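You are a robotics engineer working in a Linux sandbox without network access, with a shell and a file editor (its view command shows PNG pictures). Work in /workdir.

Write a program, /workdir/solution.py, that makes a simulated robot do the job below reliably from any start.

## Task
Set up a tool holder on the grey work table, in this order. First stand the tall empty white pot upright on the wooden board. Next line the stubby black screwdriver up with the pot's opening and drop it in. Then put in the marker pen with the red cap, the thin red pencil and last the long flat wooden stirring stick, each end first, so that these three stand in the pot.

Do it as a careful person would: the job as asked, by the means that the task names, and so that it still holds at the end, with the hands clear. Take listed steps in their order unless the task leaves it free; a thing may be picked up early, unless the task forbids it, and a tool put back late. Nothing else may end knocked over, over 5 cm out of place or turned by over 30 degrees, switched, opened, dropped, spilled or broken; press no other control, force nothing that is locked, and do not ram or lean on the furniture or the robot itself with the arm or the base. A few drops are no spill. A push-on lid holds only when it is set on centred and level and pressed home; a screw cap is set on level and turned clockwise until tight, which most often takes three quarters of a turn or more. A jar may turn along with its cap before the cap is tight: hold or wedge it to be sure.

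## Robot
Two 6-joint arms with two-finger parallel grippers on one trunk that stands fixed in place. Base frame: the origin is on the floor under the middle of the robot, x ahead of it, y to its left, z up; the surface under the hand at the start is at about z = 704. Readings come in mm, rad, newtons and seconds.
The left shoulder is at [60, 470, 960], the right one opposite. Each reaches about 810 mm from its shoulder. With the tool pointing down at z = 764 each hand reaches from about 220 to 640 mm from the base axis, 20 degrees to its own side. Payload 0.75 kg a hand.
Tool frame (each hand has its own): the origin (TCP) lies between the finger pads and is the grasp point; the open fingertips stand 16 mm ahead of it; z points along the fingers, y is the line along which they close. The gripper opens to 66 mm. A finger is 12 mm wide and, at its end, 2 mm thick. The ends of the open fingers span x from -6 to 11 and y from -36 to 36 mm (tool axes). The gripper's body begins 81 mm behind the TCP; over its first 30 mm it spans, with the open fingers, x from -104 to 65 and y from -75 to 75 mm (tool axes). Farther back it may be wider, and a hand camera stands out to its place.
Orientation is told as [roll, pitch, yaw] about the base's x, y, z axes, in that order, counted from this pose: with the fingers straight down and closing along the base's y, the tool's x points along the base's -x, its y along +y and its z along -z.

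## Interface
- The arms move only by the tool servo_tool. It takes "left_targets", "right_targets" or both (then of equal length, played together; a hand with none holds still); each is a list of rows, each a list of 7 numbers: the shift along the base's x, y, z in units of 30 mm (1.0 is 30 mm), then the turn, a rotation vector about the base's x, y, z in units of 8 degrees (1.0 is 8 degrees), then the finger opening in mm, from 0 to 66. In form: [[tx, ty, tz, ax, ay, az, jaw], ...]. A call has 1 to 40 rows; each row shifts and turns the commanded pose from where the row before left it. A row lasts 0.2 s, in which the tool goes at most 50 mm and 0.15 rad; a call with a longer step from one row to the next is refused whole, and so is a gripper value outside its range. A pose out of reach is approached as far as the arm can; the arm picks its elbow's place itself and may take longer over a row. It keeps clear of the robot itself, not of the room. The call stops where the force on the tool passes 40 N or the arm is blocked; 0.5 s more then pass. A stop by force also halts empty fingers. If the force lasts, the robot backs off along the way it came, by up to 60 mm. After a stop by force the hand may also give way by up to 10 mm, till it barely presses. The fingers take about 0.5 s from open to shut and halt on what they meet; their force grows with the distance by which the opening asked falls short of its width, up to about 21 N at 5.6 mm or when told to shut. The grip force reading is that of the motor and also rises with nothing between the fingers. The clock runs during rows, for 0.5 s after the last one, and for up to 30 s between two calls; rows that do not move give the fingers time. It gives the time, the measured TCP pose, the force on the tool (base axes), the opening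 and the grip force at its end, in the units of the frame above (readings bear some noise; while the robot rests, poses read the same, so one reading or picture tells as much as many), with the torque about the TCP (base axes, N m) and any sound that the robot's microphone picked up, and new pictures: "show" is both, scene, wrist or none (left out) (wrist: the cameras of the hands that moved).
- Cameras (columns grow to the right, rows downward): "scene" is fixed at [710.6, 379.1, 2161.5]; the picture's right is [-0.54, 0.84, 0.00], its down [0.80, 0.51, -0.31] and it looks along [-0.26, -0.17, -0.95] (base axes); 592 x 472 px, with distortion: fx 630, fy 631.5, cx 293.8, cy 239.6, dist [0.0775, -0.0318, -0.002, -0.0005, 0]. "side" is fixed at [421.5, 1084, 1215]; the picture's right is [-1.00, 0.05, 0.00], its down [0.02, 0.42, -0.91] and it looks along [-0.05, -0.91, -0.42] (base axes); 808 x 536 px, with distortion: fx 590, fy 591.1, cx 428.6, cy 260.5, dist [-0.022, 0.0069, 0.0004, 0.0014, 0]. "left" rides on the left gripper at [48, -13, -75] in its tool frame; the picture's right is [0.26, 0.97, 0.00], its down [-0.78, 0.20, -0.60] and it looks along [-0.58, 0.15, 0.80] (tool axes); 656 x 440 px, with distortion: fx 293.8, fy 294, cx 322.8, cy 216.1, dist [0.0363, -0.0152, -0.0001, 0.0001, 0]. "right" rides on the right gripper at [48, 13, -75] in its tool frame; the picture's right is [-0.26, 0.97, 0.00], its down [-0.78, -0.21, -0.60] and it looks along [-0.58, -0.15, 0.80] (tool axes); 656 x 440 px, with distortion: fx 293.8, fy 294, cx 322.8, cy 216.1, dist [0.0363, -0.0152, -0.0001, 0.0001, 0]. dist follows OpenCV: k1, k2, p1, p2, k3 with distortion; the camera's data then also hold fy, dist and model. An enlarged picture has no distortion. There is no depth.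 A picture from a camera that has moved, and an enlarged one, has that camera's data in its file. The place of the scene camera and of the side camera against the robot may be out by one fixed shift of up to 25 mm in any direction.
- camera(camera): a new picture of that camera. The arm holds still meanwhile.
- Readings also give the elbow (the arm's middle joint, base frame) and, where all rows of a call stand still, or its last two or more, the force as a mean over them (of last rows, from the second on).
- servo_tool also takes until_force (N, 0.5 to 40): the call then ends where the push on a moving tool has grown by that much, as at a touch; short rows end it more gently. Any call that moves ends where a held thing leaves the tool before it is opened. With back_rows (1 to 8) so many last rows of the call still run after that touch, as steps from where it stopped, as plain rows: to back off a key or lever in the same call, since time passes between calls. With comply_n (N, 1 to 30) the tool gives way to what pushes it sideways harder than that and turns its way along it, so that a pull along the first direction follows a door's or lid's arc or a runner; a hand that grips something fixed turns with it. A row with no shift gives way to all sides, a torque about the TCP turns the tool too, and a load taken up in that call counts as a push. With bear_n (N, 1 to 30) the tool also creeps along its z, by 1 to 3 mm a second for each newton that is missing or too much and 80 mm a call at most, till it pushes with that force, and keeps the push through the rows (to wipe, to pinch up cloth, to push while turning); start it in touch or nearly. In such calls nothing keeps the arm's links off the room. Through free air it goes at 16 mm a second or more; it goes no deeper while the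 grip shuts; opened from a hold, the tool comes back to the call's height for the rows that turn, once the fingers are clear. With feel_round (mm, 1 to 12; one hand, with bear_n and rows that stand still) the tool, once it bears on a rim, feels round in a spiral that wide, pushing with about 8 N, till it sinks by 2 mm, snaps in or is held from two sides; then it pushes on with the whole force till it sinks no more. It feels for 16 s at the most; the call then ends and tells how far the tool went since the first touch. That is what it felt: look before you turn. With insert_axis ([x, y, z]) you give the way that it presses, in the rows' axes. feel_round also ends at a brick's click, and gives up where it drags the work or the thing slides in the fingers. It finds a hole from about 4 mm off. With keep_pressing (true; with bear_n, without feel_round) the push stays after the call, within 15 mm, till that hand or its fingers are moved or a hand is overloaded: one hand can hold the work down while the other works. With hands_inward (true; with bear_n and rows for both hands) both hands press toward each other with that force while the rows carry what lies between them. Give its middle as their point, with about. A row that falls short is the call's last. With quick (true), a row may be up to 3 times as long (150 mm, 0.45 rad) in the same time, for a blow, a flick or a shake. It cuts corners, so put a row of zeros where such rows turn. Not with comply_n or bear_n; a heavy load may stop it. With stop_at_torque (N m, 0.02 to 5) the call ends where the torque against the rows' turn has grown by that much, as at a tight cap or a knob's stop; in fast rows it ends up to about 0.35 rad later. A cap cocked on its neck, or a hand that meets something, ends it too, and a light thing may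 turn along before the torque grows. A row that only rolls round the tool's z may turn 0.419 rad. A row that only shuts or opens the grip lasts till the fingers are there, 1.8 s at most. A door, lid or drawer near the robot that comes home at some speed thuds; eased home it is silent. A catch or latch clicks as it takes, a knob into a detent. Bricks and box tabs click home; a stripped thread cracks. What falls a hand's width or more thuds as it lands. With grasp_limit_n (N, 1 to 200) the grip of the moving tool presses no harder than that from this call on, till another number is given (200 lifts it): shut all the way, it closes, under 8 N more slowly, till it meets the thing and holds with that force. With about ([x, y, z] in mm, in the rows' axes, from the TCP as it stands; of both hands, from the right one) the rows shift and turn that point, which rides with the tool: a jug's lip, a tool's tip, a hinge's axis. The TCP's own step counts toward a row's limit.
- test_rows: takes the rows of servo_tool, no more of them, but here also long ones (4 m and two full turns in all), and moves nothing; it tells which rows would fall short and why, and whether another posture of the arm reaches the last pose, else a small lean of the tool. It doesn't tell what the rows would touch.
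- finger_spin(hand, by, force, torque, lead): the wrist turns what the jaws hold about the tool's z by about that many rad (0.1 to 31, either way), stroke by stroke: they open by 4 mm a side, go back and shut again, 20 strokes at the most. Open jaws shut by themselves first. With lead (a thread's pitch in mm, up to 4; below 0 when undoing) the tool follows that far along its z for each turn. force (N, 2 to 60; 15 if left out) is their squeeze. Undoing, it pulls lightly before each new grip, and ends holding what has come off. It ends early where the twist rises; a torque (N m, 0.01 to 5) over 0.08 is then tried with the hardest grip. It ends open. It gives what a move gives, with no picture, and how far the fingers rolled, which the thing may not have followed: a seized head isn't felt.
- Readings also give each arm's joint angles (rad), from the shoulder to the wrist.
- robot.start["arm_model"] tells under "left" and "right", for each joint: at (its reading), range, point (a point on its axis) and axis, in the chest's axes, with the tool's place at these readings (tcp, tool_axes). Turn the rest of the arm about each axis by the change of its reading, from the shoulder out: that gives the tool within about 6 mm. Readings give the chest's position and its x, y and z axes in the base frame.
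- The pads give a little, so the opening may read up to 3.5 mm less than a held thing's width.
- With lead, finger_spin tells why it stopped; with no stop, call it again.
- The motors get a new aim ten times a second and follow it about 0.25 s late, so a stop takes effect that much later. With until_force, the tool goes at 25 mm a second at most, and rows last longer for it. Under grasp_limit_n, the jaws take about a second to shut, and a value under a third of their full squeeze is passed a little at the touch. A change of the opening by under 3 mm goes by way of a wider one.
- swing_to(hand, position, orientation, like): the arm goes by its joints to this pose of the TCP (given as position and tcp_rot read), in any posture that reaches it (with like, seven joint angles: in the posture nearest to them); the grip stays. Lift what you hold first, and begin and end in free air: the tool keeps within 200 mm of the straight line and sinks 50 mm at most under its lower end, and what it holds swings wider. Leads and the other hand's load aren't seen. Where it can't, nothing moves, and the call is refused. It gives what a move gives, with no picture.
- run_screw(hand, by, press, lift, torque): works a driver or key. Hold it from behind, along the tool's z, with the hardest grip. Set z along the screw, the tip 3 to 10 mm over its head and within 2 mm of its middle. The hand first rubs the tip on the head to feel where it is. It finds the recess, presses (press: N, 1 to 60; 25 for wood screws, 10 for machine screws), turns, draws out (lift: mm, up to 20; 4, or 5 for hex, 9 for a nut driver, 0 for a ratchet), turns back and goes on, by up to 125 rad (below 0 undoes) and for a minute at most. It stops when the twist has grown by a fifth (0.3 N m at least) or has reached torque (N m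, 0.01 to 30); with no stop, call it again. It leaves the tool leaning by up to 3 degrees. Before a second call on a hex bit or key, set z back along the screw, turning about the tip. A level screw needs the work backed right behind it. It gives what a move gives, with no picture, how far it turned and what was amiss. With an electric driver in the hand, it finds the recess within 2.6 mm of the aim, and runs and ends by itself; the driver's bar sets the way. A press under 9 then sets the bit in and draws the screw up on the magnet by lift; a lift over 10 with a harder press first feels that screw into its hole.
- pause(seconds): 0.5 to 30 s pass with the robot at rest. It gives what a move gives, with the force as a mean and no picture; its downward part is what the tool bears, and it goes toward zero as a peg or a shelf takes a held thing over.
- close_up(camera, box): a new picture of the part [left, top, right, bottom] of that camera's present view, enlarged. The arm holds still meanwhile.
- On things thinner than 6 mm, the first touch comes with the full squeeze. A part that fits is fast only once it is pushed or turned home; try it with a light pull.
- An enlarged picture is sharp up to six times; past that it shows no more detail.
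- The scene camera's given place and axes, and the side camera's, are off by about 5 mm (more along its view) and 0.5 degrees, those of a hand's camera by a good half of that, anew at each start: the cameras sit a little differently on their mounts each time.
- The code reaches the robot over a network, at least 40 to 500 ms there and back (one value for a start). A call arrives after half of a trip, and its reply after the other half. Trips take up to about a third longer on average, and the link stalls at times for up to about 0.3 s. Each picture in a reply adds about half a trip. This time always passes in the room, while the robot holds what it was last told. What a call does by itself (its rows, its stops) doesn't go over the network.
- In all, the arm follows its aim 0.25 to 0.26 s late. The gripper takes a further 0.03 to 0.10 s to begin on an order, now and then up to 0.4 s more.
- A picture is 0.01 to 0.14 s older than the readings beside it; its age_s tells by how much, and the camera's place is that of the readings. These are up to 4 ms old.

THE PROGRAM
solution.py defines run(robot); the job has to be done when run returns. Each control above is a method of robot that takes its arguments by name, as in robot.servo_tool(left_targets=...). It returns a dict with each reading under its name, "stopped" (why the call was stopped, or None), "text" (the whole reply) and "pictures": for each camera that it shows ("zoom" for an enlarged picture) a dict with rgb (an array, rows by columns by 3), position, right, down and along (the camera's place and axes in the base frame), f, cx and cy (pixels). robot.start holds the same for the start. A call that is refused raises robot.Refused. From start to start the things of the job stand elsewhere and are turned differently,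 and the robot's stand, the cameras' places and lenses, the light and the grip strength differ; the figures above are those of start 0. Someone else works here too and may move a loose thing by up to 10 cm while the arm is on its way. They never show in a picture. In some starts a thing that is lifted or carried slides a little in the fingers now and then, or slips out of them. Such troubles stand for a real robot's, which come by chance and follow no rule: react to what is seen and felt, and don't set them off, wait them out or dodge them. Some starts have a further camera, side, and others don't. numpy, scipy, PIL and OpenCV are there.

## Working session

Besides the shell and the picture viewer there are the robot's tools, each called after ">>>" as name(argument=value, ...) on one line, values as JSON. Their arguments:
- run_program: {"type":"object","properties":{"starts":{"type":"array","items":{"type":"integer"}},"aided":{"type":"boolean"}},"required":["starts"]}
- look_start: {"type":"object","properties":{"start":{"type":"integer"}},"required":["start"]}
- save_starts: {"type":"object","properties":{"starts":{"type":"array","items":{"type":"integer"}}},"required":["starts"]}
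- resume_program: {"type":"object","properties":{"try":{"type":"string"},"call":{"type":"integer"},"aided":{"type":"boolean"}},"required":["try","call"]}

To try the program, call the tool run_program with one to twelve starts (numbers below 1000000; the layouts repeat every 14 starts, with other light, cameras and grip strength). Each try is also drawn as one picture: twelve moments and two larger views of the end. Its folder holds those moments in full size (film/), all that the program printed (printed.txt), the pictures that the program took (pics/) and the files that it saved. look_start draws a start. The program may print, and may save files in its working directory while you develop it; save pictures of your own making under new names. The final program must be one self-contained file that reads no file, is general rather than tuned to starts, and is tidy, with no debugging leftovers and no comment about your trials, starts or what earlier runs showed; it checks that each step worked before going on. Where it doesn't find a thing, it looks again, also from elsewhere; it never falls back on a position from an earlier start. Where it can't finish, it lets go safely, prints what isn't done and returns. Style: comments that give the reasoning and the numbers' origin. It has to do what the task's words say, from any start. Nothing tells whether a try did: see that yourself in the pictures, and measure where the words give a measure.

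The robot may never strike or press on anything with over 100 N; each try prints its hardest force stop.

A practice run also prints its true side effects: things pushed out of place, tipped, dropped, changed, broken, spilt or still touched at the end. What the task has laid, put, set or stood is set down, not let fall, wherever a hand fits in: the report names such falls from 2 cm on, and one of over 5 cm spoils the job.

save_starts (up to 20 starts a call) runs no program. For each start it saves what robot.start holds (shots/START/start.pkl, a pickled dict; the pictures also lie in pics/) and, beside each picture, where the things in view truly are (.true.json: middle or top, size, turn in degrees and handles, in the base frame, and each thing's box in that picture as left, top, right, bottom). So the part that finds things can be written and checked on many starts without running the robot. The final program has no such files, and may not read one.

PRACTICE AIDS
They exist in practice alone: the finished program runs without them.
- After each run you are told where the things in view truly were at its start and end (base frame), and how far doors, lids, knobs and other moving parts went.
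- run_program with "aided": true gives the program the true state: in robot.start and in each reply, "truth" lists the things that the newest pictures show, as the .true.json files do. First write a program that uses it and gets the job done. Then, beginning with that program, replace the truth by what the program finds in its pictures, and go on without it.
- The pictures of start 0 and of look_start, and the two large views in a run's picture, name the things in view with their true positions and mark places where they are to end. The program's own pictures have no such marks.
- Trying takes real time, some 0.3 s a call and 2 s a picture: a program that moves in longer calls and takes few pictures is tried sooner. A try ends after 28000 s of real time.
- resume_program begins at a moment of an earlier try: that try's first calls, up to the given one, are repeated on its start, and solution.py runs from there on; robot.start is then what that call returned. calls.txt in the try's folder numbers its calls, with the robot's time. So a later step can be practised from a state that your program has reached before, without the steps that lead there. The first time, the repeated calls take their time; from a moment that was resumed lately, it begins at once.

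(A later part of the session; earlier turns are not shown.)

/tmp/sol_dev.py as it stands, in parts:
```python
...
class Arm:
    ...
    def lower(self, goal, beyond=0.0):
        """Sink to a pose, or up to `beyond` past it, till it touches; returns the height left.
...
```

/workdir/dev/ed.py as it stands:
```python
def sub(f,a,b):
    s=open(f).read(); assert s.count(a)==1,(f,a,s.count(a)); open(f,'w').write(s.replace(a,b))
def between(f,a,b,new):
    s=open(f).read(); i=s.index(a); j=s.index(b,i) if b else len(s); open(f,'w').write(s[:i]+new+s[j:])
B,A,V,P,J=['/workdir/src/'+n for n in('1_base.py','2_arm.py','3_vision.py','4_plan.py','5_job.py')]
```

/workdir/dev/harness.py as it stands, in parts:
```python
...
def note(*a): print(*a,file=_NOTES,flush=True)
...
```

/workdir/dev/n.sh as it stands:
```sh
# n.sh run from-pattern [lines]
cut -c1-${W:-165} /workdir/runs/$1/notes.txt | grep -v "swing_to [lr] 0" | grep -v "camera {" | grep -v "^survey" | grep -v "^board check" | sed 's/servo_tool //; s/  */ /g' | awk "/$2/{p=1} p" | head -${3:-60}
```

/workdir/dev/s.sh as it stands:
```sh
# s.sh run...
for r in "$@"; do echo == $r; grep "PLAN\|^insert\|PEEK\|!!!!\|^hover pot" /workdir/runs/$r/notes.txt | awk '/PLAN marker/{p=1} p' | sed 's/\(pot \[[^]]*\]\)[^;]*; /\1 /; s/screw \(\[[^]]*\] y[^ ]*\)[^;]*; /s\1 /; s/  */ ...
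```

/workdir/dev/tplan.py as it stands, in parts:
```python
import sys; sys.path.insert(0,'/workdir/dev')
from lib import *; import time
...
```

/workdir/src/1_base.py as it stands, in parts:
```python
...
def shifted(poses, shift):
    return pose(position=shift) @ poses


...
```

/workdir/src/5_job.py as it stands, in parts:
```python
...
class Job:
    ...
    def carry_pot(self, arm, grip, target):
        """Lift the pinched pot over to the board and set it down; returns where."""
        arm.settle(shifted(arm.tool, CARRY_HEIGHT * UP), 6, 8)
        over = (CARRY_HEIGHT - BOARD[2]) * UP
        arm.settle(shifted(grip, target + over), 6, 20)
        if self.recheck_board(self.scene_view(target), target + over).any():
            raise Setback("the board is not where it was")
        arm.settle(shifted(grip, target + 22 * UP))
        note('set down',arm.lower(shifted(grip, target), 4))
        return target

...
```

>>> run_program(starts=[29,31,42,43,44,45,46,47], aided=true)

```text
start 29: the program ran to its end; ended at 370 s after 343 calls; force stops 0; side effects: none; picture: runs/016_start29/film.png
truly, at the start (base frame, mm): mixing pot middle [471.0, 279.0, 769.0], turned -174.0 degrees; sample board middle [389.0, 36.0, 710.0], turned 98.0 degrees; stubby screwdriver middle [377.0, -335.0, 720.0], turned 61.0 degrees; marker pen middle [430.0, -120.0, 713.0], turned 0.0 degrees; pencil middle [512.0, -280.0, 708.0], turned -144.0 degrees; stirring stick middle [519.0, 475.0, 708.0], turned 123.0 degrees
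truly, at the end (base frame, mm): mixing pot middle [398.0, 32.0, 781.0], turned -172.0 degrees; sample board middle [389.0, 36.0, 710.0], turned 98.0 degrees; stubby screwdriver middle [407.0, 34.0, 736.0], turned 122.0 degrees; marker pen middle [412.0, 58.0, 787.0], turned 53.0 degrees; pencil middle [355.0, 49.0, 803.0], turned 150.0 degrees; stirring stick middle [370.0, -17.0, 839.0], turned -120.0 degrees; lifter lever middle [409.0, -700.0, 766.0], turned to 48.0 degrees (shut 48.0, open 0.0); suction lifter middle [430.0, -700.0, 760.0], turned -90.0 degrees
truly, parts that move: lifter lever turns from 48 (shut) to 0 (open) degrees: 48 at the start, 48 to 48 on the way, 48 at the end

start 31: the program ran to its end; ended at 502 s after 339 calls; force stops 0; side effects: none; picture: runs/016_start31/film.png
truly, at the start (base frame, mm): mixing pot middle [403.0, 213.0, 769.0], turned -82.0 degrees; sample board middle [415.0, -41.0, 710.0], turned 16.0 degrees; stubby screwdriver middle [451.0, -349.0, 720.0], turned -22.0 degrees; marker pen middle [585.0, -186.0, 713.0], turned 77.0 degrees; pencil middle [427.0, -245.0, 708.0], turned 144.0 degrees; stirring stick middle [438.0, 470.0, 708.0], turned -101.0 degrees
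truly, at the end (base frame, mm): mixing pot middle [400.0, -46.0, 781.0], turned -85.0 degrees; sample board middle [415.0, -41.0, 710.0], turned 16.0 degrees; stubby screwdriver middle [397.0, -43.0, 736.0], turned -9.0 degrees; marker pen middle [420.0, -77.0, 787.0], turned 119.0 degrees; pencil middle [396.0, 5.0, 804.0], turned -83.0 degrees; stirring stick middle [385.0, -101.0, 840.0], turned 100.0 degrees; lifter lever middle [408.0, -650.0, 766.0], turned to 48.0 degrees (shut 48.0, open 0.0); suction lifter middle [430.0, -650.0, 760.0], turned -90.0 degrees
truly, parts that move: lifter lever turns from 48 (shut) to 0 (open) degrees: 48 at the start, 48 to 48 on the way, 48 at the end

start 42: the program ran to its end; ended at 381 s after 334 calls; force stops 0; side effects: none; picture: runs/016_start42/film.png
truly, at the start (base frame, mm): mixing pot middle [526.0, 339.0, 769.0], turned 16.0 degrees; sample board middle [458.0, 29.0, 710.0], turned -172.0 degrees; stubby screwdriver middle [353.0, -187.0, 720.0], turned -175.0 degrees; marker pen middle [364.0, -133.0, 713.0], turned 176.0 degrees; pencil middle [505.0, -195.0, 708.0], turned -170.0 degrees; stirring stick middle [466.0, 543.0, 708.0], turned -21.0 degrees
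truly, at the end (base frame, mm): mixing pot middle [471.0, 32.0, 781.0], turned 24.0 degrees; sample board middle [458.0, 29.0, 710.0], turned -172.0 degrees; stubby screwdriver middle [473.0, 28.0, 729.0], turned 120.0 degrees; marker pen middle [481.0, 72.0, 787.0], turned 68.0 degrees; pencil middle [421.0, 20.0, 805.0], turned -163.0 degrees; stirring stick middle [527.0, 29.0, 839.0], turned -13.0 degrees; lifter lever middle [408.0, -700.0, 766.0], turned to 48.0 degrees (shut 48.0, open 0.0); suction lifter middle [430.0, -700.0, 760.0], turned -90.0 degrees
truly, parts that move: lifter lever turns from 48 (shut) to 0 (open) degrees: 48 at the start, 48 to 48 on the way, 48 at the end
Setback while standing the pot on the board: the pot is not where it was

start 43: the program ran to its end; ended at 443 s after 339 calls; force stops 0; side effects: none; picture: runs/016_start43/film.png
truly, at the start (base frame, mm): mixing pot middle [471.0, 279.0, 769.0], turned -174.0 degrees; sample board middle [389.0, 36.0, 710.0], turned 98.0 degrees; stubby screwdriver middle [377.0, -335.0, 720.0], turned 61.0 degrees; marker pen middle [430.0, -120.0, 713.0], turned 0.0 degrees; pencil middle [512.0, -280.0, 708.0], turned -144.0 degrees; stirring stick middle [519.0, 475.0, 708.0], turned 123.0 degrees
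truly, at the end (base frame, mm): mixing pot middle [399.0, 50.0, 781.0], turned -170.0 degrees; sample board middle [389.0, 36.0, 710.0], turned 98.0 degrees; stubby screwdriver middle [408.0, 49.0, 734.0], turned -125.0 degrees; marker pen middle [376.0, 84.0, 787.0], turned -64.0 degrees; pencil middle [422.0, 7.0, 804.0], turned -51.0 degrees; stirring stick middle [347.0, 40.0, 833.0], turned -165.0 degrees; lifter lever middle [408.0, -700.0, 766.0], turned to 48.0 degrees (shut 48.0, open 0.0); suction lifter middle [430.0, -700.0, 760.0], turned -90.0 degrees
truly, parts that move: lifter lever turns from 48 (shut) to 0 (open) degrees: 48 at the start, 48 to 48 on the way, 48 at the end

start 44: the program ran to its end; ended at 547 s after 421 calls; force stops 0; side effects: none; picture: runs/016_start44/film.png
truly, at the start (base frame, mm): mixing pot middle [365.0, 486.0, 769.0], turned 38.0 degrees; sample board middle [381.0, 100.0, 710.0], turned 66.0 degrees; stubby screwdriver middle [510.0, -226.0, 720.0], turned -4.0 degrees; marker pen middle [402.0, -93.0, 713.0], turned -14.0 degrees; pencil middle [307.0, -186.0, 708.0], turned 24.0 degrees; stirring stick middle [393.0, 610.0, 708.0], turned 2.0 degrees
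truly, at the end (base frame, mm): mixing pot middle [382.0, 110.0, 781.0], turned 33.0 degrees; sample board middle [381.0, 100.0, 710.0], turned 66.0 degrees; stubby screwdriver middle [392.0, 108.0, 736.0], turned -119.0 degrees; marker pen middle [341.0, 101.0, 787.0], turned 8.0 degrees; pencil middle [407.0, 65.0, 805.0], turned -53.0 degrees; stirring stick middle [348.0, 155.0, 836.0], turned 148.0 degrees; lifter lever middle [358.0, -600.0, 766.0], turned to 48.0 degrees (shut 48.0, open 0.0); suction lifter middle [380.0, -600.0, 760.0], turned -90.0 degrees
truly, parts that move: lifter lever turns from 48 (shut) to 0 (open) degrees: 48 at the start, 48 to 48 on the way, 48 at the end
Setback while standing the pot on the board: the fingers missed the pot
Setback while putting in the pencil: stopped (right hand): the held thing left the tool; the commanded pose is now the measured one

start 45: the program ran to its end; ended at 353 s after 331 calls; force stops 0; side effects: none; picture: runs/016_start45/film.png
truly, at the start (base frame, mm): mixing pot middle [403.0, 213.0, 769.0], turned -82.0 degrees; sample board middle [415.0, -41.0, 710.0], turned 17.0 degrees; stubby screwdriver middle [451.0, -349.0, 720.0], turned -22.0 degrees; marker pen middle [585.0, -186.0, 713.0], turned 77.0 degrees; pencil middle [427.0, -245.0, 708.0], turned 144.0 degrees; stirring stick middle [438.0, 470.0, 708.0], turned -101.0 degrees
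truly, at the end (base frame, mm): mixing pot middle [410.0, -33.0, 781.0], turned -79.0 degrees; sample board middle [415.0, -41.0, 710.0], turned 16.0 degrees; stubby screwdriver middle [405.0, -40.0, 736.0], turned -5.0 degrees; marker pen middle [417.0, 2.0, 786.0], turned -108.0 degrees; pencil middle [445.0, -67.0, 804.0], turned -27.0 degrees; stirring stick middle [402.0, -89.0, 838.0], turned 89.0 degrees; lifter lever middle [409.0, -650.0, 766.0], turned to 48.0 degrees (shut 48.0, open 0.0); suction lifter middle [430.0, -650.0, 760.0], turned -90.0 degrees
truly, parts that move: lifter lever turns from 48 (shut) to 0 (open) degrees: 48 at the start, 48 to 48 on the way, 48 at the end

start 46: the program ran to its end; ended at 409 s after 343 calls; force stops 0; side effects: none; picture: runs/016_start46/film.png
truly, at the start (base frame, mm): mixing pot middle [333.0, 179.0, 769.0], turned -178.0 degrees; sample board middle [381.0, -52.0, 710.0], turned 147.0 degrees; stubby screwdriver middle [312.0, -480.0, 720.0], turned -143.0 degrees; marker pen middle [509.0, -245.0, 713.0], turned 21.0 degrees; pencil middle [476.0, -419.0, 708.0], turned -69.0 degrees; stirring stick middle [439.0, 316.0, 708.0], turned -164.0 degrees; tiling sponge middle [630.0, 275.0, 727.0]
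truly, at the end (base frame, mm): mixing pot middle [377.0, -42.0, 781.0], turned -174.0 degrees; sample board middle [381.0, -52.0, 710.0], turned 147.0 degrees; stubby screwdriver middle [373.0, -41.0, 736.0], turned -32.0 degrees; marker pen middle [415.0, -29.0, 787.0], turned -167.0 degrees; pencil middle [390.0, -88.0, 803.0], turned 121.0 degrees; stirring stick middle [351.0, -91.0, 839.0], turned 74.0 degrees
Setback while putting in the stick: the stick is not where it was

start 47: the program ran to its end; ended at 396 s after 336 calls; force stops 0; side effects: none; picture: runs/016_start47/film.png
truly, at the start (base frame, mm): mixing pot middle [431.0, 372.0, 769.0], turned 57.0 degrees; sample board middle [465.0, 92.0, 710.0], turned -28.0 degrees; stubby screwdriver middle [465.0, -342.0, 720.0], turned -4.0 degrees; marker pen middle [380.0, -97.0, 713.0], turned 156.0 degrees; pencil middle [446.0, -285.0, 708.0], turned 175.0 degrees; stirring stick middle [397.0, 521.0, 708.0], turned 6.0 degrees
truly, at the end (base frame, mm): mixing pot middle [460.0, 71.0, 781.0], turned 58.0 degrees; sample board middle [465.0, 92.0, 710.0], turned -28.0 degrees; stubby screwdriver middle [464.0, 71.0, 729.0], turned 82.0 degrees; marker pen middle [498.0, 93.0, 788.0], turned 30.0 degrees; pencil middle [443.0, 114.0, 802.0], turned 93.0 degrees; stirring stick middle [406.0, 55.0, 836.0], turned -161.0 degrees; lifter lever middle [408.0, -700.0, 766.0], turned to 48.0 degrees (shut 48.0, open 0.0); suction lifter middle [430.0, -700.0, 760.0], turned -90.0 degrees
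truly, parts that move: lifter lever turns from 48 (shut) to 0 (open) degrees: 48 at the start, 48 to 48 on the way, 48 at the end
```

View /workdir/runs/016_start44/film.png

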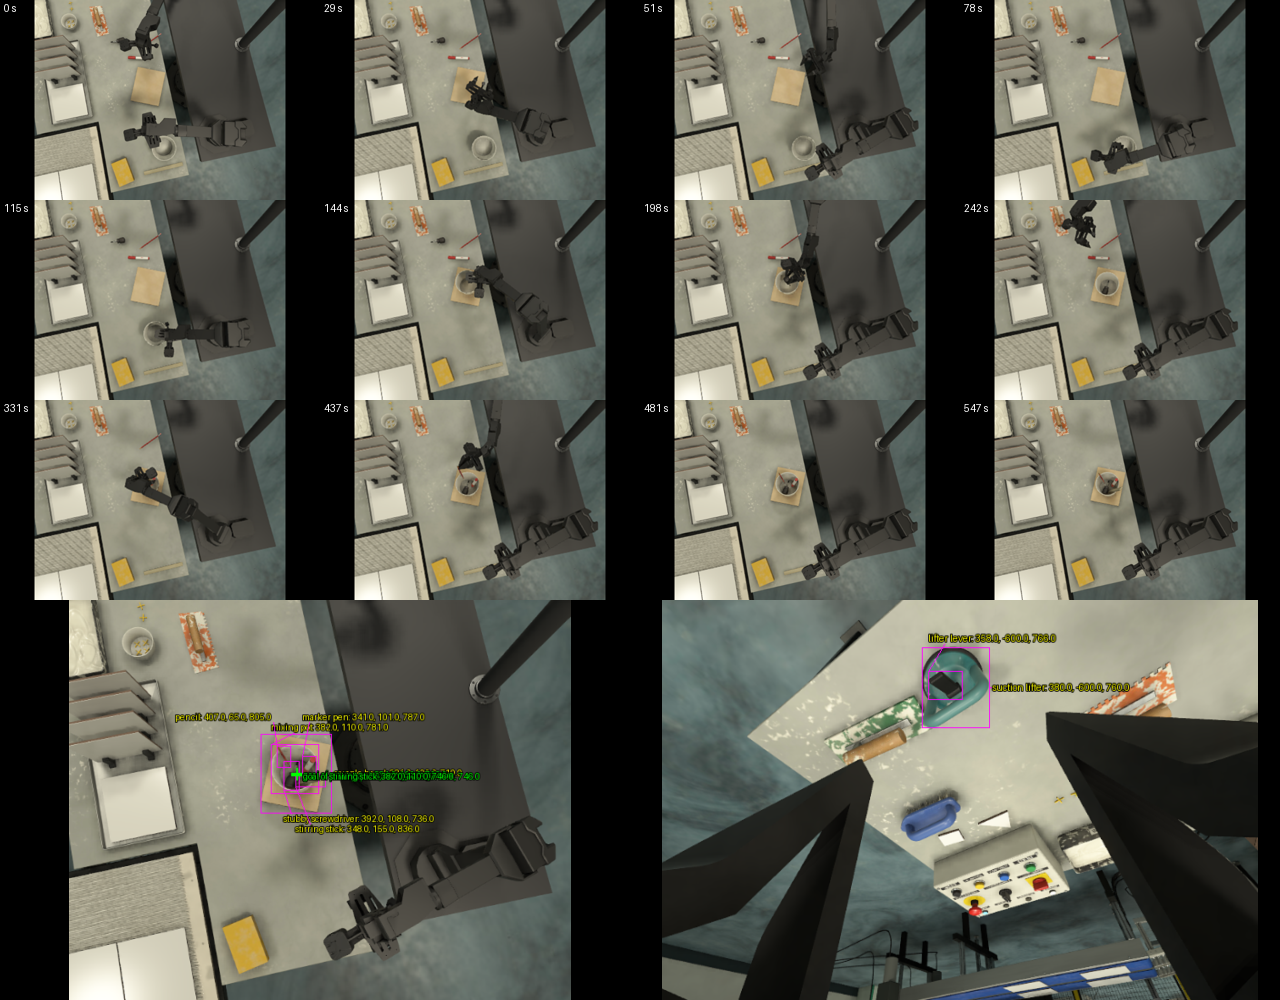

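```bash
cd /workdir; sh dev/n.sh 016_start44 "standing the pot" 70; sh dev/s.sh 016_start29 016_start31 016_start42 016_start43 016_start44 016_start45 016_start46 016_start47
```

```text
===== standing the pot on the board
STATE 1 stand_pot call 56
refind pot 0.9155097 [359. 491. 704.]
 #63 l 1 t80.5 [431. 486. 893.] [-0.04 0.24 1.84 -0. 1.16 -1.65] F [-1. 0. 4.] P5.1 w 65.7 
refind pot 0.7145903 [361. 489. 704.]
 #65 l 4 t82.7 [435. 483. 858.] [-0.04 0.3 1.87 -0. 1.05 -1.66] F [2. 2. 7.] P6.6 w 44.0 
 #66 l 3 t84.2 [433. 483. 848.] [-0.03 0.32 1.89 -0. 1.02 -1.64] F [2. 1. 6.] P5.7 w 44.0 
 #67 l 3 t85.5 [434. 483. 839.] [-0.03 0.34 1.9 -0. 0.99 -1.64] F [ 3. -0. 6.] P5.2 w 44.0 
 #68 l 2 t86.7 [433. 483. 830.] [-0.04 0.36 1.91 0. 0.97 -1.65] F [-2. -1. 5.] P5.5 w 44.0 
 #69 l 1 t87.6 [432. 484. 824.] [-0.04 0.37 1.91 0.01 0.96 -1.65] F [-4. -1. 6.] P6.6 w 44.0 
 #70 l 1 t88.6 [435. 485. 822.] [-0.04 0.37 1.91 -0. 0.94 -1.64] F [2. 1. 6.] P6.0 w 44.0 
 #71 l 1 t89.6 [434. 484. 820.] [-0.04 0.38 1.91 -0.01 0.94 -1.64] F [2. 1. 7.] P7.1 w 44.0 
 #72 l 1 t90.6 [432. 482. 816.] [-0.03 0.39 1.92 0. 0.94 -1.64] F [-6. 1. 4.] P4.8 w 44.0 
 #73 l 2 t92.0 [431. 482. 816.] [-0.03 0.39 1.92 0. 0.94 -1.64] F [-7. -1. 3.] P4.8 w 0.3 
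!!!!! standing the pot on the board: the fingers missed the pot
 #74 l 4 t94.6 [432. 482. 816.] [-0.03 0.39 1.92 0. 0.94 -1.64] F [-4. -1. 0.] P0.6 w 12.0 
 #75 l 8 t96.9 [426. 482. 889.] [-0.03 0.26 1.83 -0. 1.19 -1.64] F [ 0. 1. -10.] P-10.9 w 12.0 
 #76 l 2 t98.5 [427. 482. 891.] [-0.03 0.25 1.83 -0. 1.2 -1.64] F [ 1. 0. -8.] P-8.6 w 65.8 
===== standing the pot on the board
STATE 2 stand_pot call 76
refind pot 0.8855385 [389. 403. 704.]
 #85 l 1 t110.6 [332. 414. 897.] [ 0.19 -0.18 2.36 0.02 0.83 1.45] F [14. -4. -1.] P-8.3 w 65.8 
refind pot 0.6874825 [389. 403. 704.]
 #87 l 4 t112.6 [334. 414. 868.] [ 0.19 -0.12 2.42 0.02 0.68 1.45] F [ 2. -0. 7.] P5.5 w 43.8 
 #88 l 1 t113.5 [331. 415. 858.] [ 0.2 -0.08 2.42 0.01 0.68 1.46] F [-7. 2. 1.] P3.8 w 43.8 
 #89 l 3 t114.9 [334. 412. 849.] [ 0.2 -0.05 2.43 0.02 0.63 1.45] F [ 1. -2. 8.] P7.3 w 43.8 
 #90 l 3 t116.4 [332. 415. 838.] [ 0.2 -0.02 2.44 0.01 0.59 1.46] F [-3. 1. 4.] P4.5 w 43.8 
 #91 l 2 t117.6 [333. 414. 832.] [0.2 0. 2.44 0.02 0.56 1.46] F [ 3. -2. 8.] P6.4 w 43.8 
 #92 l 1 t118.5 [331. 414. 828.] [0.19 0.01 2.45 0.04 0.55 1.43] F [ 1. -1. 8.] P7.1 w 43.8 
 #93 l 1 t119.5 [332. 415. 825.] [0.19 0.02 2.46 0.02 0.53 1.45] F [3. 1. 8.] P6.7 w 43.8 
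 #94 l 1 t120.4 [331. 414. 821.] [0.2 0.03 2.46 0.02 0.52 1.46] F [2. 2. 8.] P6.9 w 43.8 
 #95 l 2 t121.8 [332. 414. 820.] [0.2 0.03 2.46 0.02 0.51 1.45] F [ 6. -0. 8.] P6.2 w 3.4 
 #96 l 7 t124.1 [324. 415. 859.] [ 0.2 -0.09 2.42 0.02 0.72 1.45] F [ 1. -1. -13.] P-12.8 w 3.4 
 #97 l 2 t125.3 [331. 414. 870.] [ 0.2 -0.12 2.4 0.02 0.72 1.45] F [ 1. -1. -12.] P-11.5 w 3.4 
 #98 l 15 t129.1 [330. 121. 877.] [ 0.97 0.34 1.75 -0.15 0.94 2.32] F [-8. 13. -1.] P3.4 w 3.4 
 #99 l 1 t130.2 [318. 112. 871.] [ 0.98 0.36 1.74 -0.1 0.94 2.3 ] F [-5. 8. 3.] P5.0 w 3.4 
 #100 close_up {'camera': 'scene', 'box': [181, 117, 354, 289]}
TRUE mixing pot [383.0, 96.0, 821.0] yaw 35.0 tilt 1 [755.0, 888.0]
 #101 l 2 t131.9 [318. 109. 856.] [ 0.98 0.39 1.75 -0.09 0.89 2.3 ] F [ 1. -2. 5.] P4.5 w 3.4 
 #102 l 1 t132.8 [316. 112. 851.] [ 0.98 0.39 1.77 -0.09 0.87 2.3 ] F [ 2. -3. 5.] P3.8 w 3.4 
 #103 l 2 t134.0 [315. 113. 843.] [ 0.98 0.4 1.78 -0.09 0.86 2.3 ] F [-2. 0. 5.] P4.9 w 3.4 
 #104 l 2 t135.1 [316. 113. 838.] [ 0.98 0.41 1.78 -0.09 0.85 2.3 ] F [-0. 1. 3.] P3.3 w 3.4 
 #105 l 1 t136.1 [318. 114. 836.] [ 0.98 0.42 1.78 -0.1 0.83 2.31] F [ 2. -3. 5.] P4.3 w 3.4 
 #106 l 1 t137.1 [316. 113. 833.] [ 0.98 0.42 1.79 -0.1 0.83 2.31] F [ 2. -1. 6.] P5.2 w 3.4 
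 #107 l 1 t138.0 [316. 114. 831.] [ 0.98 0.42 1.79 -0.1 0.83 2.31] F [-1. 3. 8.] P8.5 w 3.4 
 #108 l 1 t138.9 [315. 115. 832.] [ 0.98 0.42 1.79 -0.1 0.83 2.31] F [-5. 10. 2.] P3.4 w 3.4 
set down 0.8658668808861876
 #109 l 5 t140.7 [315. 115. 832.] [ 0.98 0.42 1.79 -0.1 0.83 2.3 ] F [-4. 6. 2.] P2.8 w 44.4 
 #110 l 7 t142.8 [313. 118. 891.] [ 0.98 0.33 1.7 -0.08 1.05 2.28] F [-0. 0. -9.] P-8.9 w 44.4 
 #111 l 2 t144.2 [314. 117. 892.] [ 0.98 0.33 1.7 -0.08 1.05 2.28] F [ 0. 1. -9.] P-8.7 w 65.4 
refind pot 0.85650444 [380. 104. 716.]
===== putting in the screwdriver
STATE 3 screwdriver call 113
close look screwdriver 0.999181354069151 (array([ 514.56, -220.4 , 720.5 ]), array([ 1. , -0.04, 0. ]))
PLAN screwdriver right cost 1.79 end 1 slant 35 lean -0 goal [374.68 109.32 845.33] [-0.24 0.24 -0.94]
 #126 r 1 t165.6 [ 490. -222. 789.] [ 0.69 0.57 1.87 -1.13 0.48 -1.51] F [2. 2. 4.] P3.7 w 65.8 
low look 1.0000000298023224 [-1.03 0.25 -0. ] -0.04084973862949796
 #128 r 3 t167.4 [ 489. -222. 758.] [ 0.7 0.66 1.85 -1.23 0.48 -1.35] F [-6. -6. 7.] P4.9 w 61.6 
 #129 r 1 t168.4 [ 491. -220. 757.] [ 0.7 0.67 1.84 -1.24 0.48 -1.35] F [-8. -8. 8.] P5.6 w 61.6 
 #130 r 3 t169.8 [ 492. -220. 749.] [ 0.7 0.69 1.84 -1.31 0.48 -1.27] F [-4. -4. 7.] P5.3 w 61.6 
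 #131 r 2 t171.0 [ 490. -219. 740.] [ 0.7 0.71 1.84 -1.33 0.47 -1.25] F [-8. -6. 6.] P4.3 w 61.6 
 #132 r 2 t172.1 [ 490. -219. 734.] [ 0.7 0.72 1.83 -1.34 0.46 -1.23] F [-8. -7. 9.] P6.2 w 61.6 
 #133 r 1 t173.1 [ 490. -218. 731.] [ 0.7 0.73 1.83 -1.35 0.46 -1.22] F [-10. -7. 7.] P4.4 w 61.6 
 #134 r 1 t174.0 [ 491. -218. 728.] [ 0.7 0.74 1.83 -1.39 0.46 -1.19] F [-8. -6. 8.] P5.2 w 61.6 
touch 0.6651291158691492 [ 0.41 -0.29 -0.53] 62.0
 #135 r 2 t175.4 [ 492. -218. 727.] [ 0.7 0.75 1.82 -1.38 0.46 -1.2 ] F [-8. -8. 6.] P3.7 w 33.6 
width 33.6
 #136 r 9 t177.9 [ 490. -220. 773.] [ 0.7 0.63 1.84 -1.14 0.5 -1.47] F [ 11. 8. -12.] P-9.2 w 33.6 
 #137 r 3 t179.3 [ 491. -219. 792.] [ 0.7 0.58 1.85 -1.11 0.51 -1.49] F [ 11. 9. -12.] P-9.6 w 33.6 
HELD stubby screwdriver middle off (tool axes) [-2.39 6.54 -2.65] tilt 2 expected 0 z [769.0, 803.0]
== 016_start29
PLAN marker right cost 2.83 end 1 slant 38 lean -0 goal [417.89 59.72 787.92] [-0.1 -0.18 -0.98]
insert 2.028145670989147 [-1.74 -1.58 2.03]
PEEK down pot [398 32 781] s[407 34 736] y122 pen [415 63 788] y-120 t85 [719 856];
PEEK clear pot [398 32 781] s[407 34 736] y122 pen [412 58 787] y53 t90 [720 855];
PLAN pencil right cost 1.73 end -1 slant 45 lean 0 goal [361.85 41.22 805.31] [-0.17 0.05 0.98]
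insert 2.3206617400286405 [-1.45 -0.4 2.32]
PEEK down pot [398 32 781] s[407 34 736] y122 pen [412 58 787] y50 t90 [720 855]; penci [361 40 805] y165 t80 [719 890];
PEEK clear pot [398 32 781] s[407 34 736] y122 pen [412 58 787] y53 t90 [720 855]; penci [355 49 803] y149 t73 [720 886];
PLAN stick left cost 0.18 end -1 slant 22 lean 0 goal [372.92 -16.91 839.22] [-0.08 -0.13 0.99]
insert 4.812724677493634 [ 0.81 -0.32 4.81]
PEEK down pot [398 32 781] s[407 34 736] y122 pen [412 58 787] y56 t90 [720 855]; penci [355 49 803] y150 t73 [720 886]; stick [373 -15 839] y-116 t82 [720 959];
PEEK clear pot [398 32 781] s[407 34 736] y122 pen [412 58 787] y53 t90 [720 855]; penci [355 49 803] y150 t73 [720 886]; stick [370 -17 839] y-120 t80 [720 958];
== 016_start31
PLAN marker right cost 1.63 end 1 slant 38 lean -0 goal [420.65 -71.84 787.78] [-0.11 0.2 -0.97]
insert 0.570667651785584 [-0.03 0.63 0.57]
PEEK down pot [403 -40 781] s[400 -37 736] y-9 pen [420 -66 788] y118 t79 [719 856];
PEEK clear pot [403 -40 781] s[400 -37 736] y-9 pen [423 -71 787] y119 t74 [719 855];
PLAN pencil right cost 0.43 end 1 slant 30 lean -0 goal [404. 3.92 805.11] [-0. -0.2 -0.98]
insert -0.5842443292880262 [-1.74 -3.24 -0.58]
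PEEK down pot [403 -41 781] s[399 -38 736] y-9 pen [423 -72 787] y119 t74 [719 855]; penci [401 4 805] y-90 t81 [719 891];
PEEK clear pot [403 -41 781] s[399 -38 736] y-9 pen [423 -72 787] y119 t74 [719 855]; penci [401 10 804] y-90 t77 [719 889];
PLAN stick left cost 0.55 end -1 slant 22 lean 0 goal [378.66 -92.19 839.34] [-0.04 -0.14 0.99]
insert 2.923884951411651 [0.21 0.73 2.92]
PEEK down pot [400 -47 781] s[397 -44 736] y-9 pen [420 -77 787] y119 t74 [719 855]; penci [396 4 804] y-83 t78 [719 889]; stick [378 -93 840] y62 t86 [720 960];
PEEK clear pot [400 -46 781] s[397 -43 736] y-9 pen [420 -77 787] y119 t74 [719 855]; penci [396 5 804] y-83 t78 [719 889]; stick [ 385 -101 840] y100 t82 [720 959];
== 016_start42
PLAN marker right cost 2.66 end -1 slant -31 lean -0 goal [476.38 68.02 794.01] [0.05 0.18 0.98]
insert -0.7244251881187438 [-2.44 0.34 -0.72]
PEEK down pot [468 31 781] s[471 27 729] y120 pen [475 68 790] y73 t79 [722 859];
PEEK clear pot [468 31 781] s[471 27 729] y120 pen [477 71 787] y72 t76 [719 855];
PLAN pencil right cost 1.67 end -1 slant 45 lean 0 goal [426.72 22.21 805.74] [-0.13 -0.04 0.99]
insert 4.39986276583727 [-1.26 -0.02 4.4 ]
PEEK down pot [468 31 781] s[471 27 729] y120 pen [477 71 787] y72 t76 [719 855]; penci [425 21 805] y-166 t98 [720 891];
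PEEK clear pot [468 31 781] s[471 27 729] y120 pen [478 71 787] y68 t76 [719 855]; penci [419 19 805] y-165 t102 [720 890];
PLAN stick left cost 1.13 end 1 slant 13 lean -0 goal [524.05 30.14 839.01] [-0.16 0.04 -0.99]
insert 3.3482482152107877 [0.47 0.43 3.35]
PEEK down pot [471 32 782] s[473 28 730] y120 pen [481 72 787] y67 t75 [720 855]; penci [422 20 806] y-163 t101 [721 891]; stick [527 30 839] y-13 t81 [720 958];
PEEK clear pot [471 32 781] s[473 28 729] y120 pen [481 72 787] y68 t76 [719 855]; penci [421 20 805] y-163 t102 [720 890]; stick [527 29 839] y-13 t81 [720 958];
== 016_start43
PLAN marker right cost 2.30 end 1 slant -38 lean -0 goal [383.15 78.18 788.09] [ 0.07 -0.12 -0.99]
insert 2.386353318164197 [-0.44 -0.57 2.39]
PEEK down pot [398 51 781] s[408 50 734] y-125 pen [379 79 788] y-66 t82 [719 856];
PEEK clear pot [398 51 781] s[408 50 734] y-125 pen [376 85 787] y-65 t77 [719 855];
PLAN pencil right cost 1.79 end -1 slant 45 lean 0 goal [420.85 13.89 805.74] [ 0.07 -0.12 0.99]
insert 4.68843647357312 [ 0.03 -0.78 4.69]
PEEK down pot [398 51 781] s[408 50 734] y-125 pen [376 85 787] y-65 t77 [719 855]; penci [416 14 805] y-53 t88 [720 891];
PEEK clear pot [398 51 781] s[408 50 734] y-125 pen [376 85 787] y-65 t77 [719 855]; penci [422 8 804] y-52 t86 [720 889];
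PLAN stick left cost 0.22 end -1 slant 22 lean 0 goal [347.68 37.98 839.22] [-0.15 -0.04 0.99]
insert 4.484311482885914 [0.92 0.13 4.48]
PEEK down pot [399 50 781] s[408 49 734] y-125 pen [376 84 787] y-65 t77 [719 855]; penci [422 7 804] y-51 t86 [720 889]; stick [346 39 839] y-163 t100 [720 958];
PEEK clear pot [399 50 781] s[408 49 734] y-125 pen [376 84 787] y-64 t77 [719 855]; penci [422 7 804] y-51 t86 [720 889]; stick [347 40 833] y-165 t112 [720 946];
== 016_start44
PLAN marker left cost 1.71 end 1 slant 38 lean -0 goal [349.84 107.38 787.78] [ 0.22 0.06 -0.97]
insert 9.892212671969332 [-1.76 0.17 9.89]
PEEK down pot [382 110 781] s[392 108 736] y-119 pen [347 101 788] y13 t82 [720 856];
PEEK clear pot [382 110 781] s[392 108 736] y-119 pen [341 101 787] y10 t78 [719 855];
PLAN pencil right cost 1.19 end -1 slant 22 lean 0 goal [405.51 73.55 811.61] [ 0.08 -0.13 0.99]
!!!!! putting in the pencil: stopped (right hand): the held thing left the tool; the commanded pose is now the measured one
PLAN pencil right cost 1.38 end -1 slant 22 lean 0 goal [406.51 73.55 811.61] [ 0.08 -0.13 0.99]
insert 0.6456569545996445 [-0.55 -2.36 0.65]
PEEK down pot [382 110 781] s[392 108 736] y-119 pen [341 101 787] y10 t78 [719 855]; penci [404 66 812] y-61 t82 [726 898];
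PEEK clear pot [382 110 781] s[392 108 736] y-119 pen [341 101 787] y10 t78 [719 855]; penci [406 65 805] y-55 t81 [720 891];
PLAN stick left cost 1.04 end 1 slant 13 lean -0 goal [370. 169.11 839.34] [-0. -0.14 -0.99]
insert 3.7001228172157425 [1.1 0.41 3.7 ]
PEEK down pot [382 110 781] s[392 108 736] y-119 pen [341 101 787] y9 t78 [719 855]; penci [406 65 805] y-54 t81 [720 891]; stick [371 163 839] y81 t99 [720 958];
PEEK clear pot [382 110 781] s[392 108 736] y-119 pen [341 101 787] y8 t78 [719 856]; penci [407 65 805] y-53 t81 [720 891]; stick [371 167 838] y87 t102 [720 957];
== 016_start45
PLAN marker right cost 0.79 end 1 slant 38 lean -0 goal [417.62 -4.84 787.78] [-0.06 -0.22 -0.97]
insert -1.8789028834792134 [-0.22 0.03 -1.88]
PEEK down pot [410 -33 781] s[405 -40 736] y-5 pen [415 -4 787] y-108 t77 [719 856];
PEEK clear pot [410 -33 781] s[405 -40 736] y-5 pen [417 2 786] y-108 t72 [719 854];
PLAN pencil right cost 0.52 end -1 slant 30 lean 0 goal [442.29 -68.5 805.48] [ 0.14 -0.08 0.99]
insert 0.9069866566187557 [0.8 0.19 0.91]
PEEK down pot [410 -33 781] s[405 -40 736] y-5 pen [417 2 786] y-108 t72 [719 854]; penci [440 -65 805] y-26 t79 [720 890];
PEEK clear pot [410 -33 781] s[405 -40 736] y-5 pen [417 2 786] y-108 t72 [719 854]; penci [445 -67 804] y-27 t75 [720 888];
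PLAN stick left cost 0.18 end -1 slant 22 lean 0 goal [399. -90.84 839.01] [-0. -0.17 0.99]
insert 7.178328935070567 [ 0.74 -0.6 7.18]
PEEK down pot [410 -33 781] s[405 -40 736] y-5 pen [417 2 786] y-108 t72 [719 854]; penci [445 -67 804] y-27 t75 [720 888]; stick [401 -86 839] y95 t81 [720 958];
PEEK clear pot [410 -33 781] s[405 -40 736] y-5 pen [417 2 786] y-108 t72 [719 854]; penci [445 -67 804] y-27 t75 [720 888]; stick [402 -89 838] y89 t76 [720 956];
== 016_start46
PLAN marker right cost 2.01 end 1 slant -45 lean -0 goal [398.02 -31.62 788.01] [-0.18 -0.05 -0.98]
insert 1.486564681286609 [0.51 2.89 1.49]
PEEK down pot [377 -42 781] s[373 -41 736] y-32 pen [412 -30 787] y-168 t79 [719 856];
PEEK clear pot [377 -42 781] s[373 -41 736] y-32 pen [415 -29 787] y-167 t76 [719 855];
PLAN pencil right cost 0.59 end 1 slant 30 lean -0 goal [374.98 -78.55 805.41] [-0.09 0.15 -0.99]
insert -0.7216279391886928 [ 0.19 0.05 -0.72]
PEEK down pot [377 -42 781] s[373 -41 736] y-32 pen [415 -29 787] y-167 t76 [719 855]; penci [385 -80 805] y118 t79 [720 890];
PEEK clear pot [377 -42 781] s[373 -41 736] y-32 pen [415 -29 787] y-167 t76 [719 855]; penci [390 -88 803] y121 t73 [719 886];
PLAN stick left cost 0.77 end 1 slant 30 lean -0 goal [340.66 -87.19 839.34] [ 0.04 0.14 -0.99]
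!!!!! putting in the stick: the stick is not where it was
PLAN stick left cost 0.30 end -1 slant 22 lean 0 goal [340.66 -87.19 839.34] [-0.04 -0.14 0.99]
insert -1.4820575814142103 [-0.87 0.16 -1.48]
PEEK down pot [377 -42 781] s[373 -41 736] y-32 pen [415 -29 787] y-167 t76 [719 855]; penci [390 -88 803] y121 t73 [719 886]; stick [352 -89 839] y77 t82 [720 959];
PEEK clear pot [377 -42 781] s[373 -41 736] y-32 pen [415 -29 787] y-167 t76 [719 855]; penci [390 -88 803] y121 t73 [719 886]; stick [351 -91 839] y74 t80 [720 958];
== 016_start47
PLAN marker left cost 2.95 end -1 slant -38 lean -0 goal [494.94 92.6 788.1 ] [0.12 0.07 0.99]
insert 2.112269937395695 [ 0.78 -0.1 2.11]
PEEK down pot [460 71 781] s[464 71 729] y82 pen [496 91 788] y29 t81 [720 856];
PEEK clear pot [460 71 781] s[464 71 729] y82 pen [498 93 788] y29 t79 [720 856];
PLAN pencil right cost 1.25 end -1 slant 30 lean 0 goal [433.07 101.93 805.31] [-0.13 0.13 0.98]
insert 5.8283280873691865 [-0.78 0.91 5.83]
PEEK down pot [460 71 781] s[464 71 729] y82 pen [498 93 788] y29 t79 [720 856]; penci [433 98 805] y132 t80 [719 890];
PEEK clear pot [460 71 781] s[464 71 729] y82 pen [498 93 788] y29 t79 [720 856]; penci [443 114 802] y93 t71 [720 885];
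PLAN stick left cost 0.22 end -1 slant 22 lean 0 goal [408.68 58.98 839.22] [-0.15 -0.04 0.99]
insert -1.5301674299180377 [-0.81 -0.53 -1.53]
PEEK down pot [460 71 781] s[464 71 729] y82 pen [498 93 788] y29 t79 [720 856]; penci [443 113 802] y93 t71 [720 885]; stick [406 57 839] y-164 t99 [720 958];
PEEK clear pot [460 71 781] s[464 71 729] y82 pen [498 93 788] y30 t79 [720 856]; penci [443 114 802] y93 t71 [720 885]; stick [404 57 838] y-162 t102 [720 956];
```

```bash
cd /workdir; cat > /tmp/strip.py <<'EOF'
import sys,re; sys.path.insert(0,'/workdir/dev')
from ed import *
sub(J,"        note('set down',arm.lower(shifted(grip, target), 4))\n","        arm.lower(shifted(grip, target), 4)\n")
s=open(J).read().split('\n')
s=[l for l in s if not re.match(r"\s*note\(",l) and '# DEV' not in l]
open(J,'w').write('\n'.join(s))
EOF
python3 /tmp/strip.py; grep -n "note\b\|DEV\|peek" src/*.py; awk 'length>100{print FILENAME": "FNR": "length}' src/*.py; python3 -m pyflakes --version; python3 -m pycodestyle --version; python3 -m black --version
```

```text
src/5_job.py:370:        """Look into the pot and note how its contents stand; tells if the newest is among them."""
src/2_arm.py: 130: 102
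src/3_vision.py: 77: 101
src/3_vision.py: 113: 101
src/3_vision.py: 210: 102
src/3_vision.py: 212: 102
src/3_vision.py: 216: 102
src/3_vision.py: 269: 102
src/4_plan.py: 286: 103
src/4_plan.py: 331: 104
src/4_plan.py: 365: 102
src/4_plan.py: 372: 102
src/4_plan.py: 380: 104
src/5_job.py: 9: 101
src/5_job.py: 294: 101
python3.13: No module named pyflakes
python3.13: No module named pycodestyle
python3.13: No module named black
```

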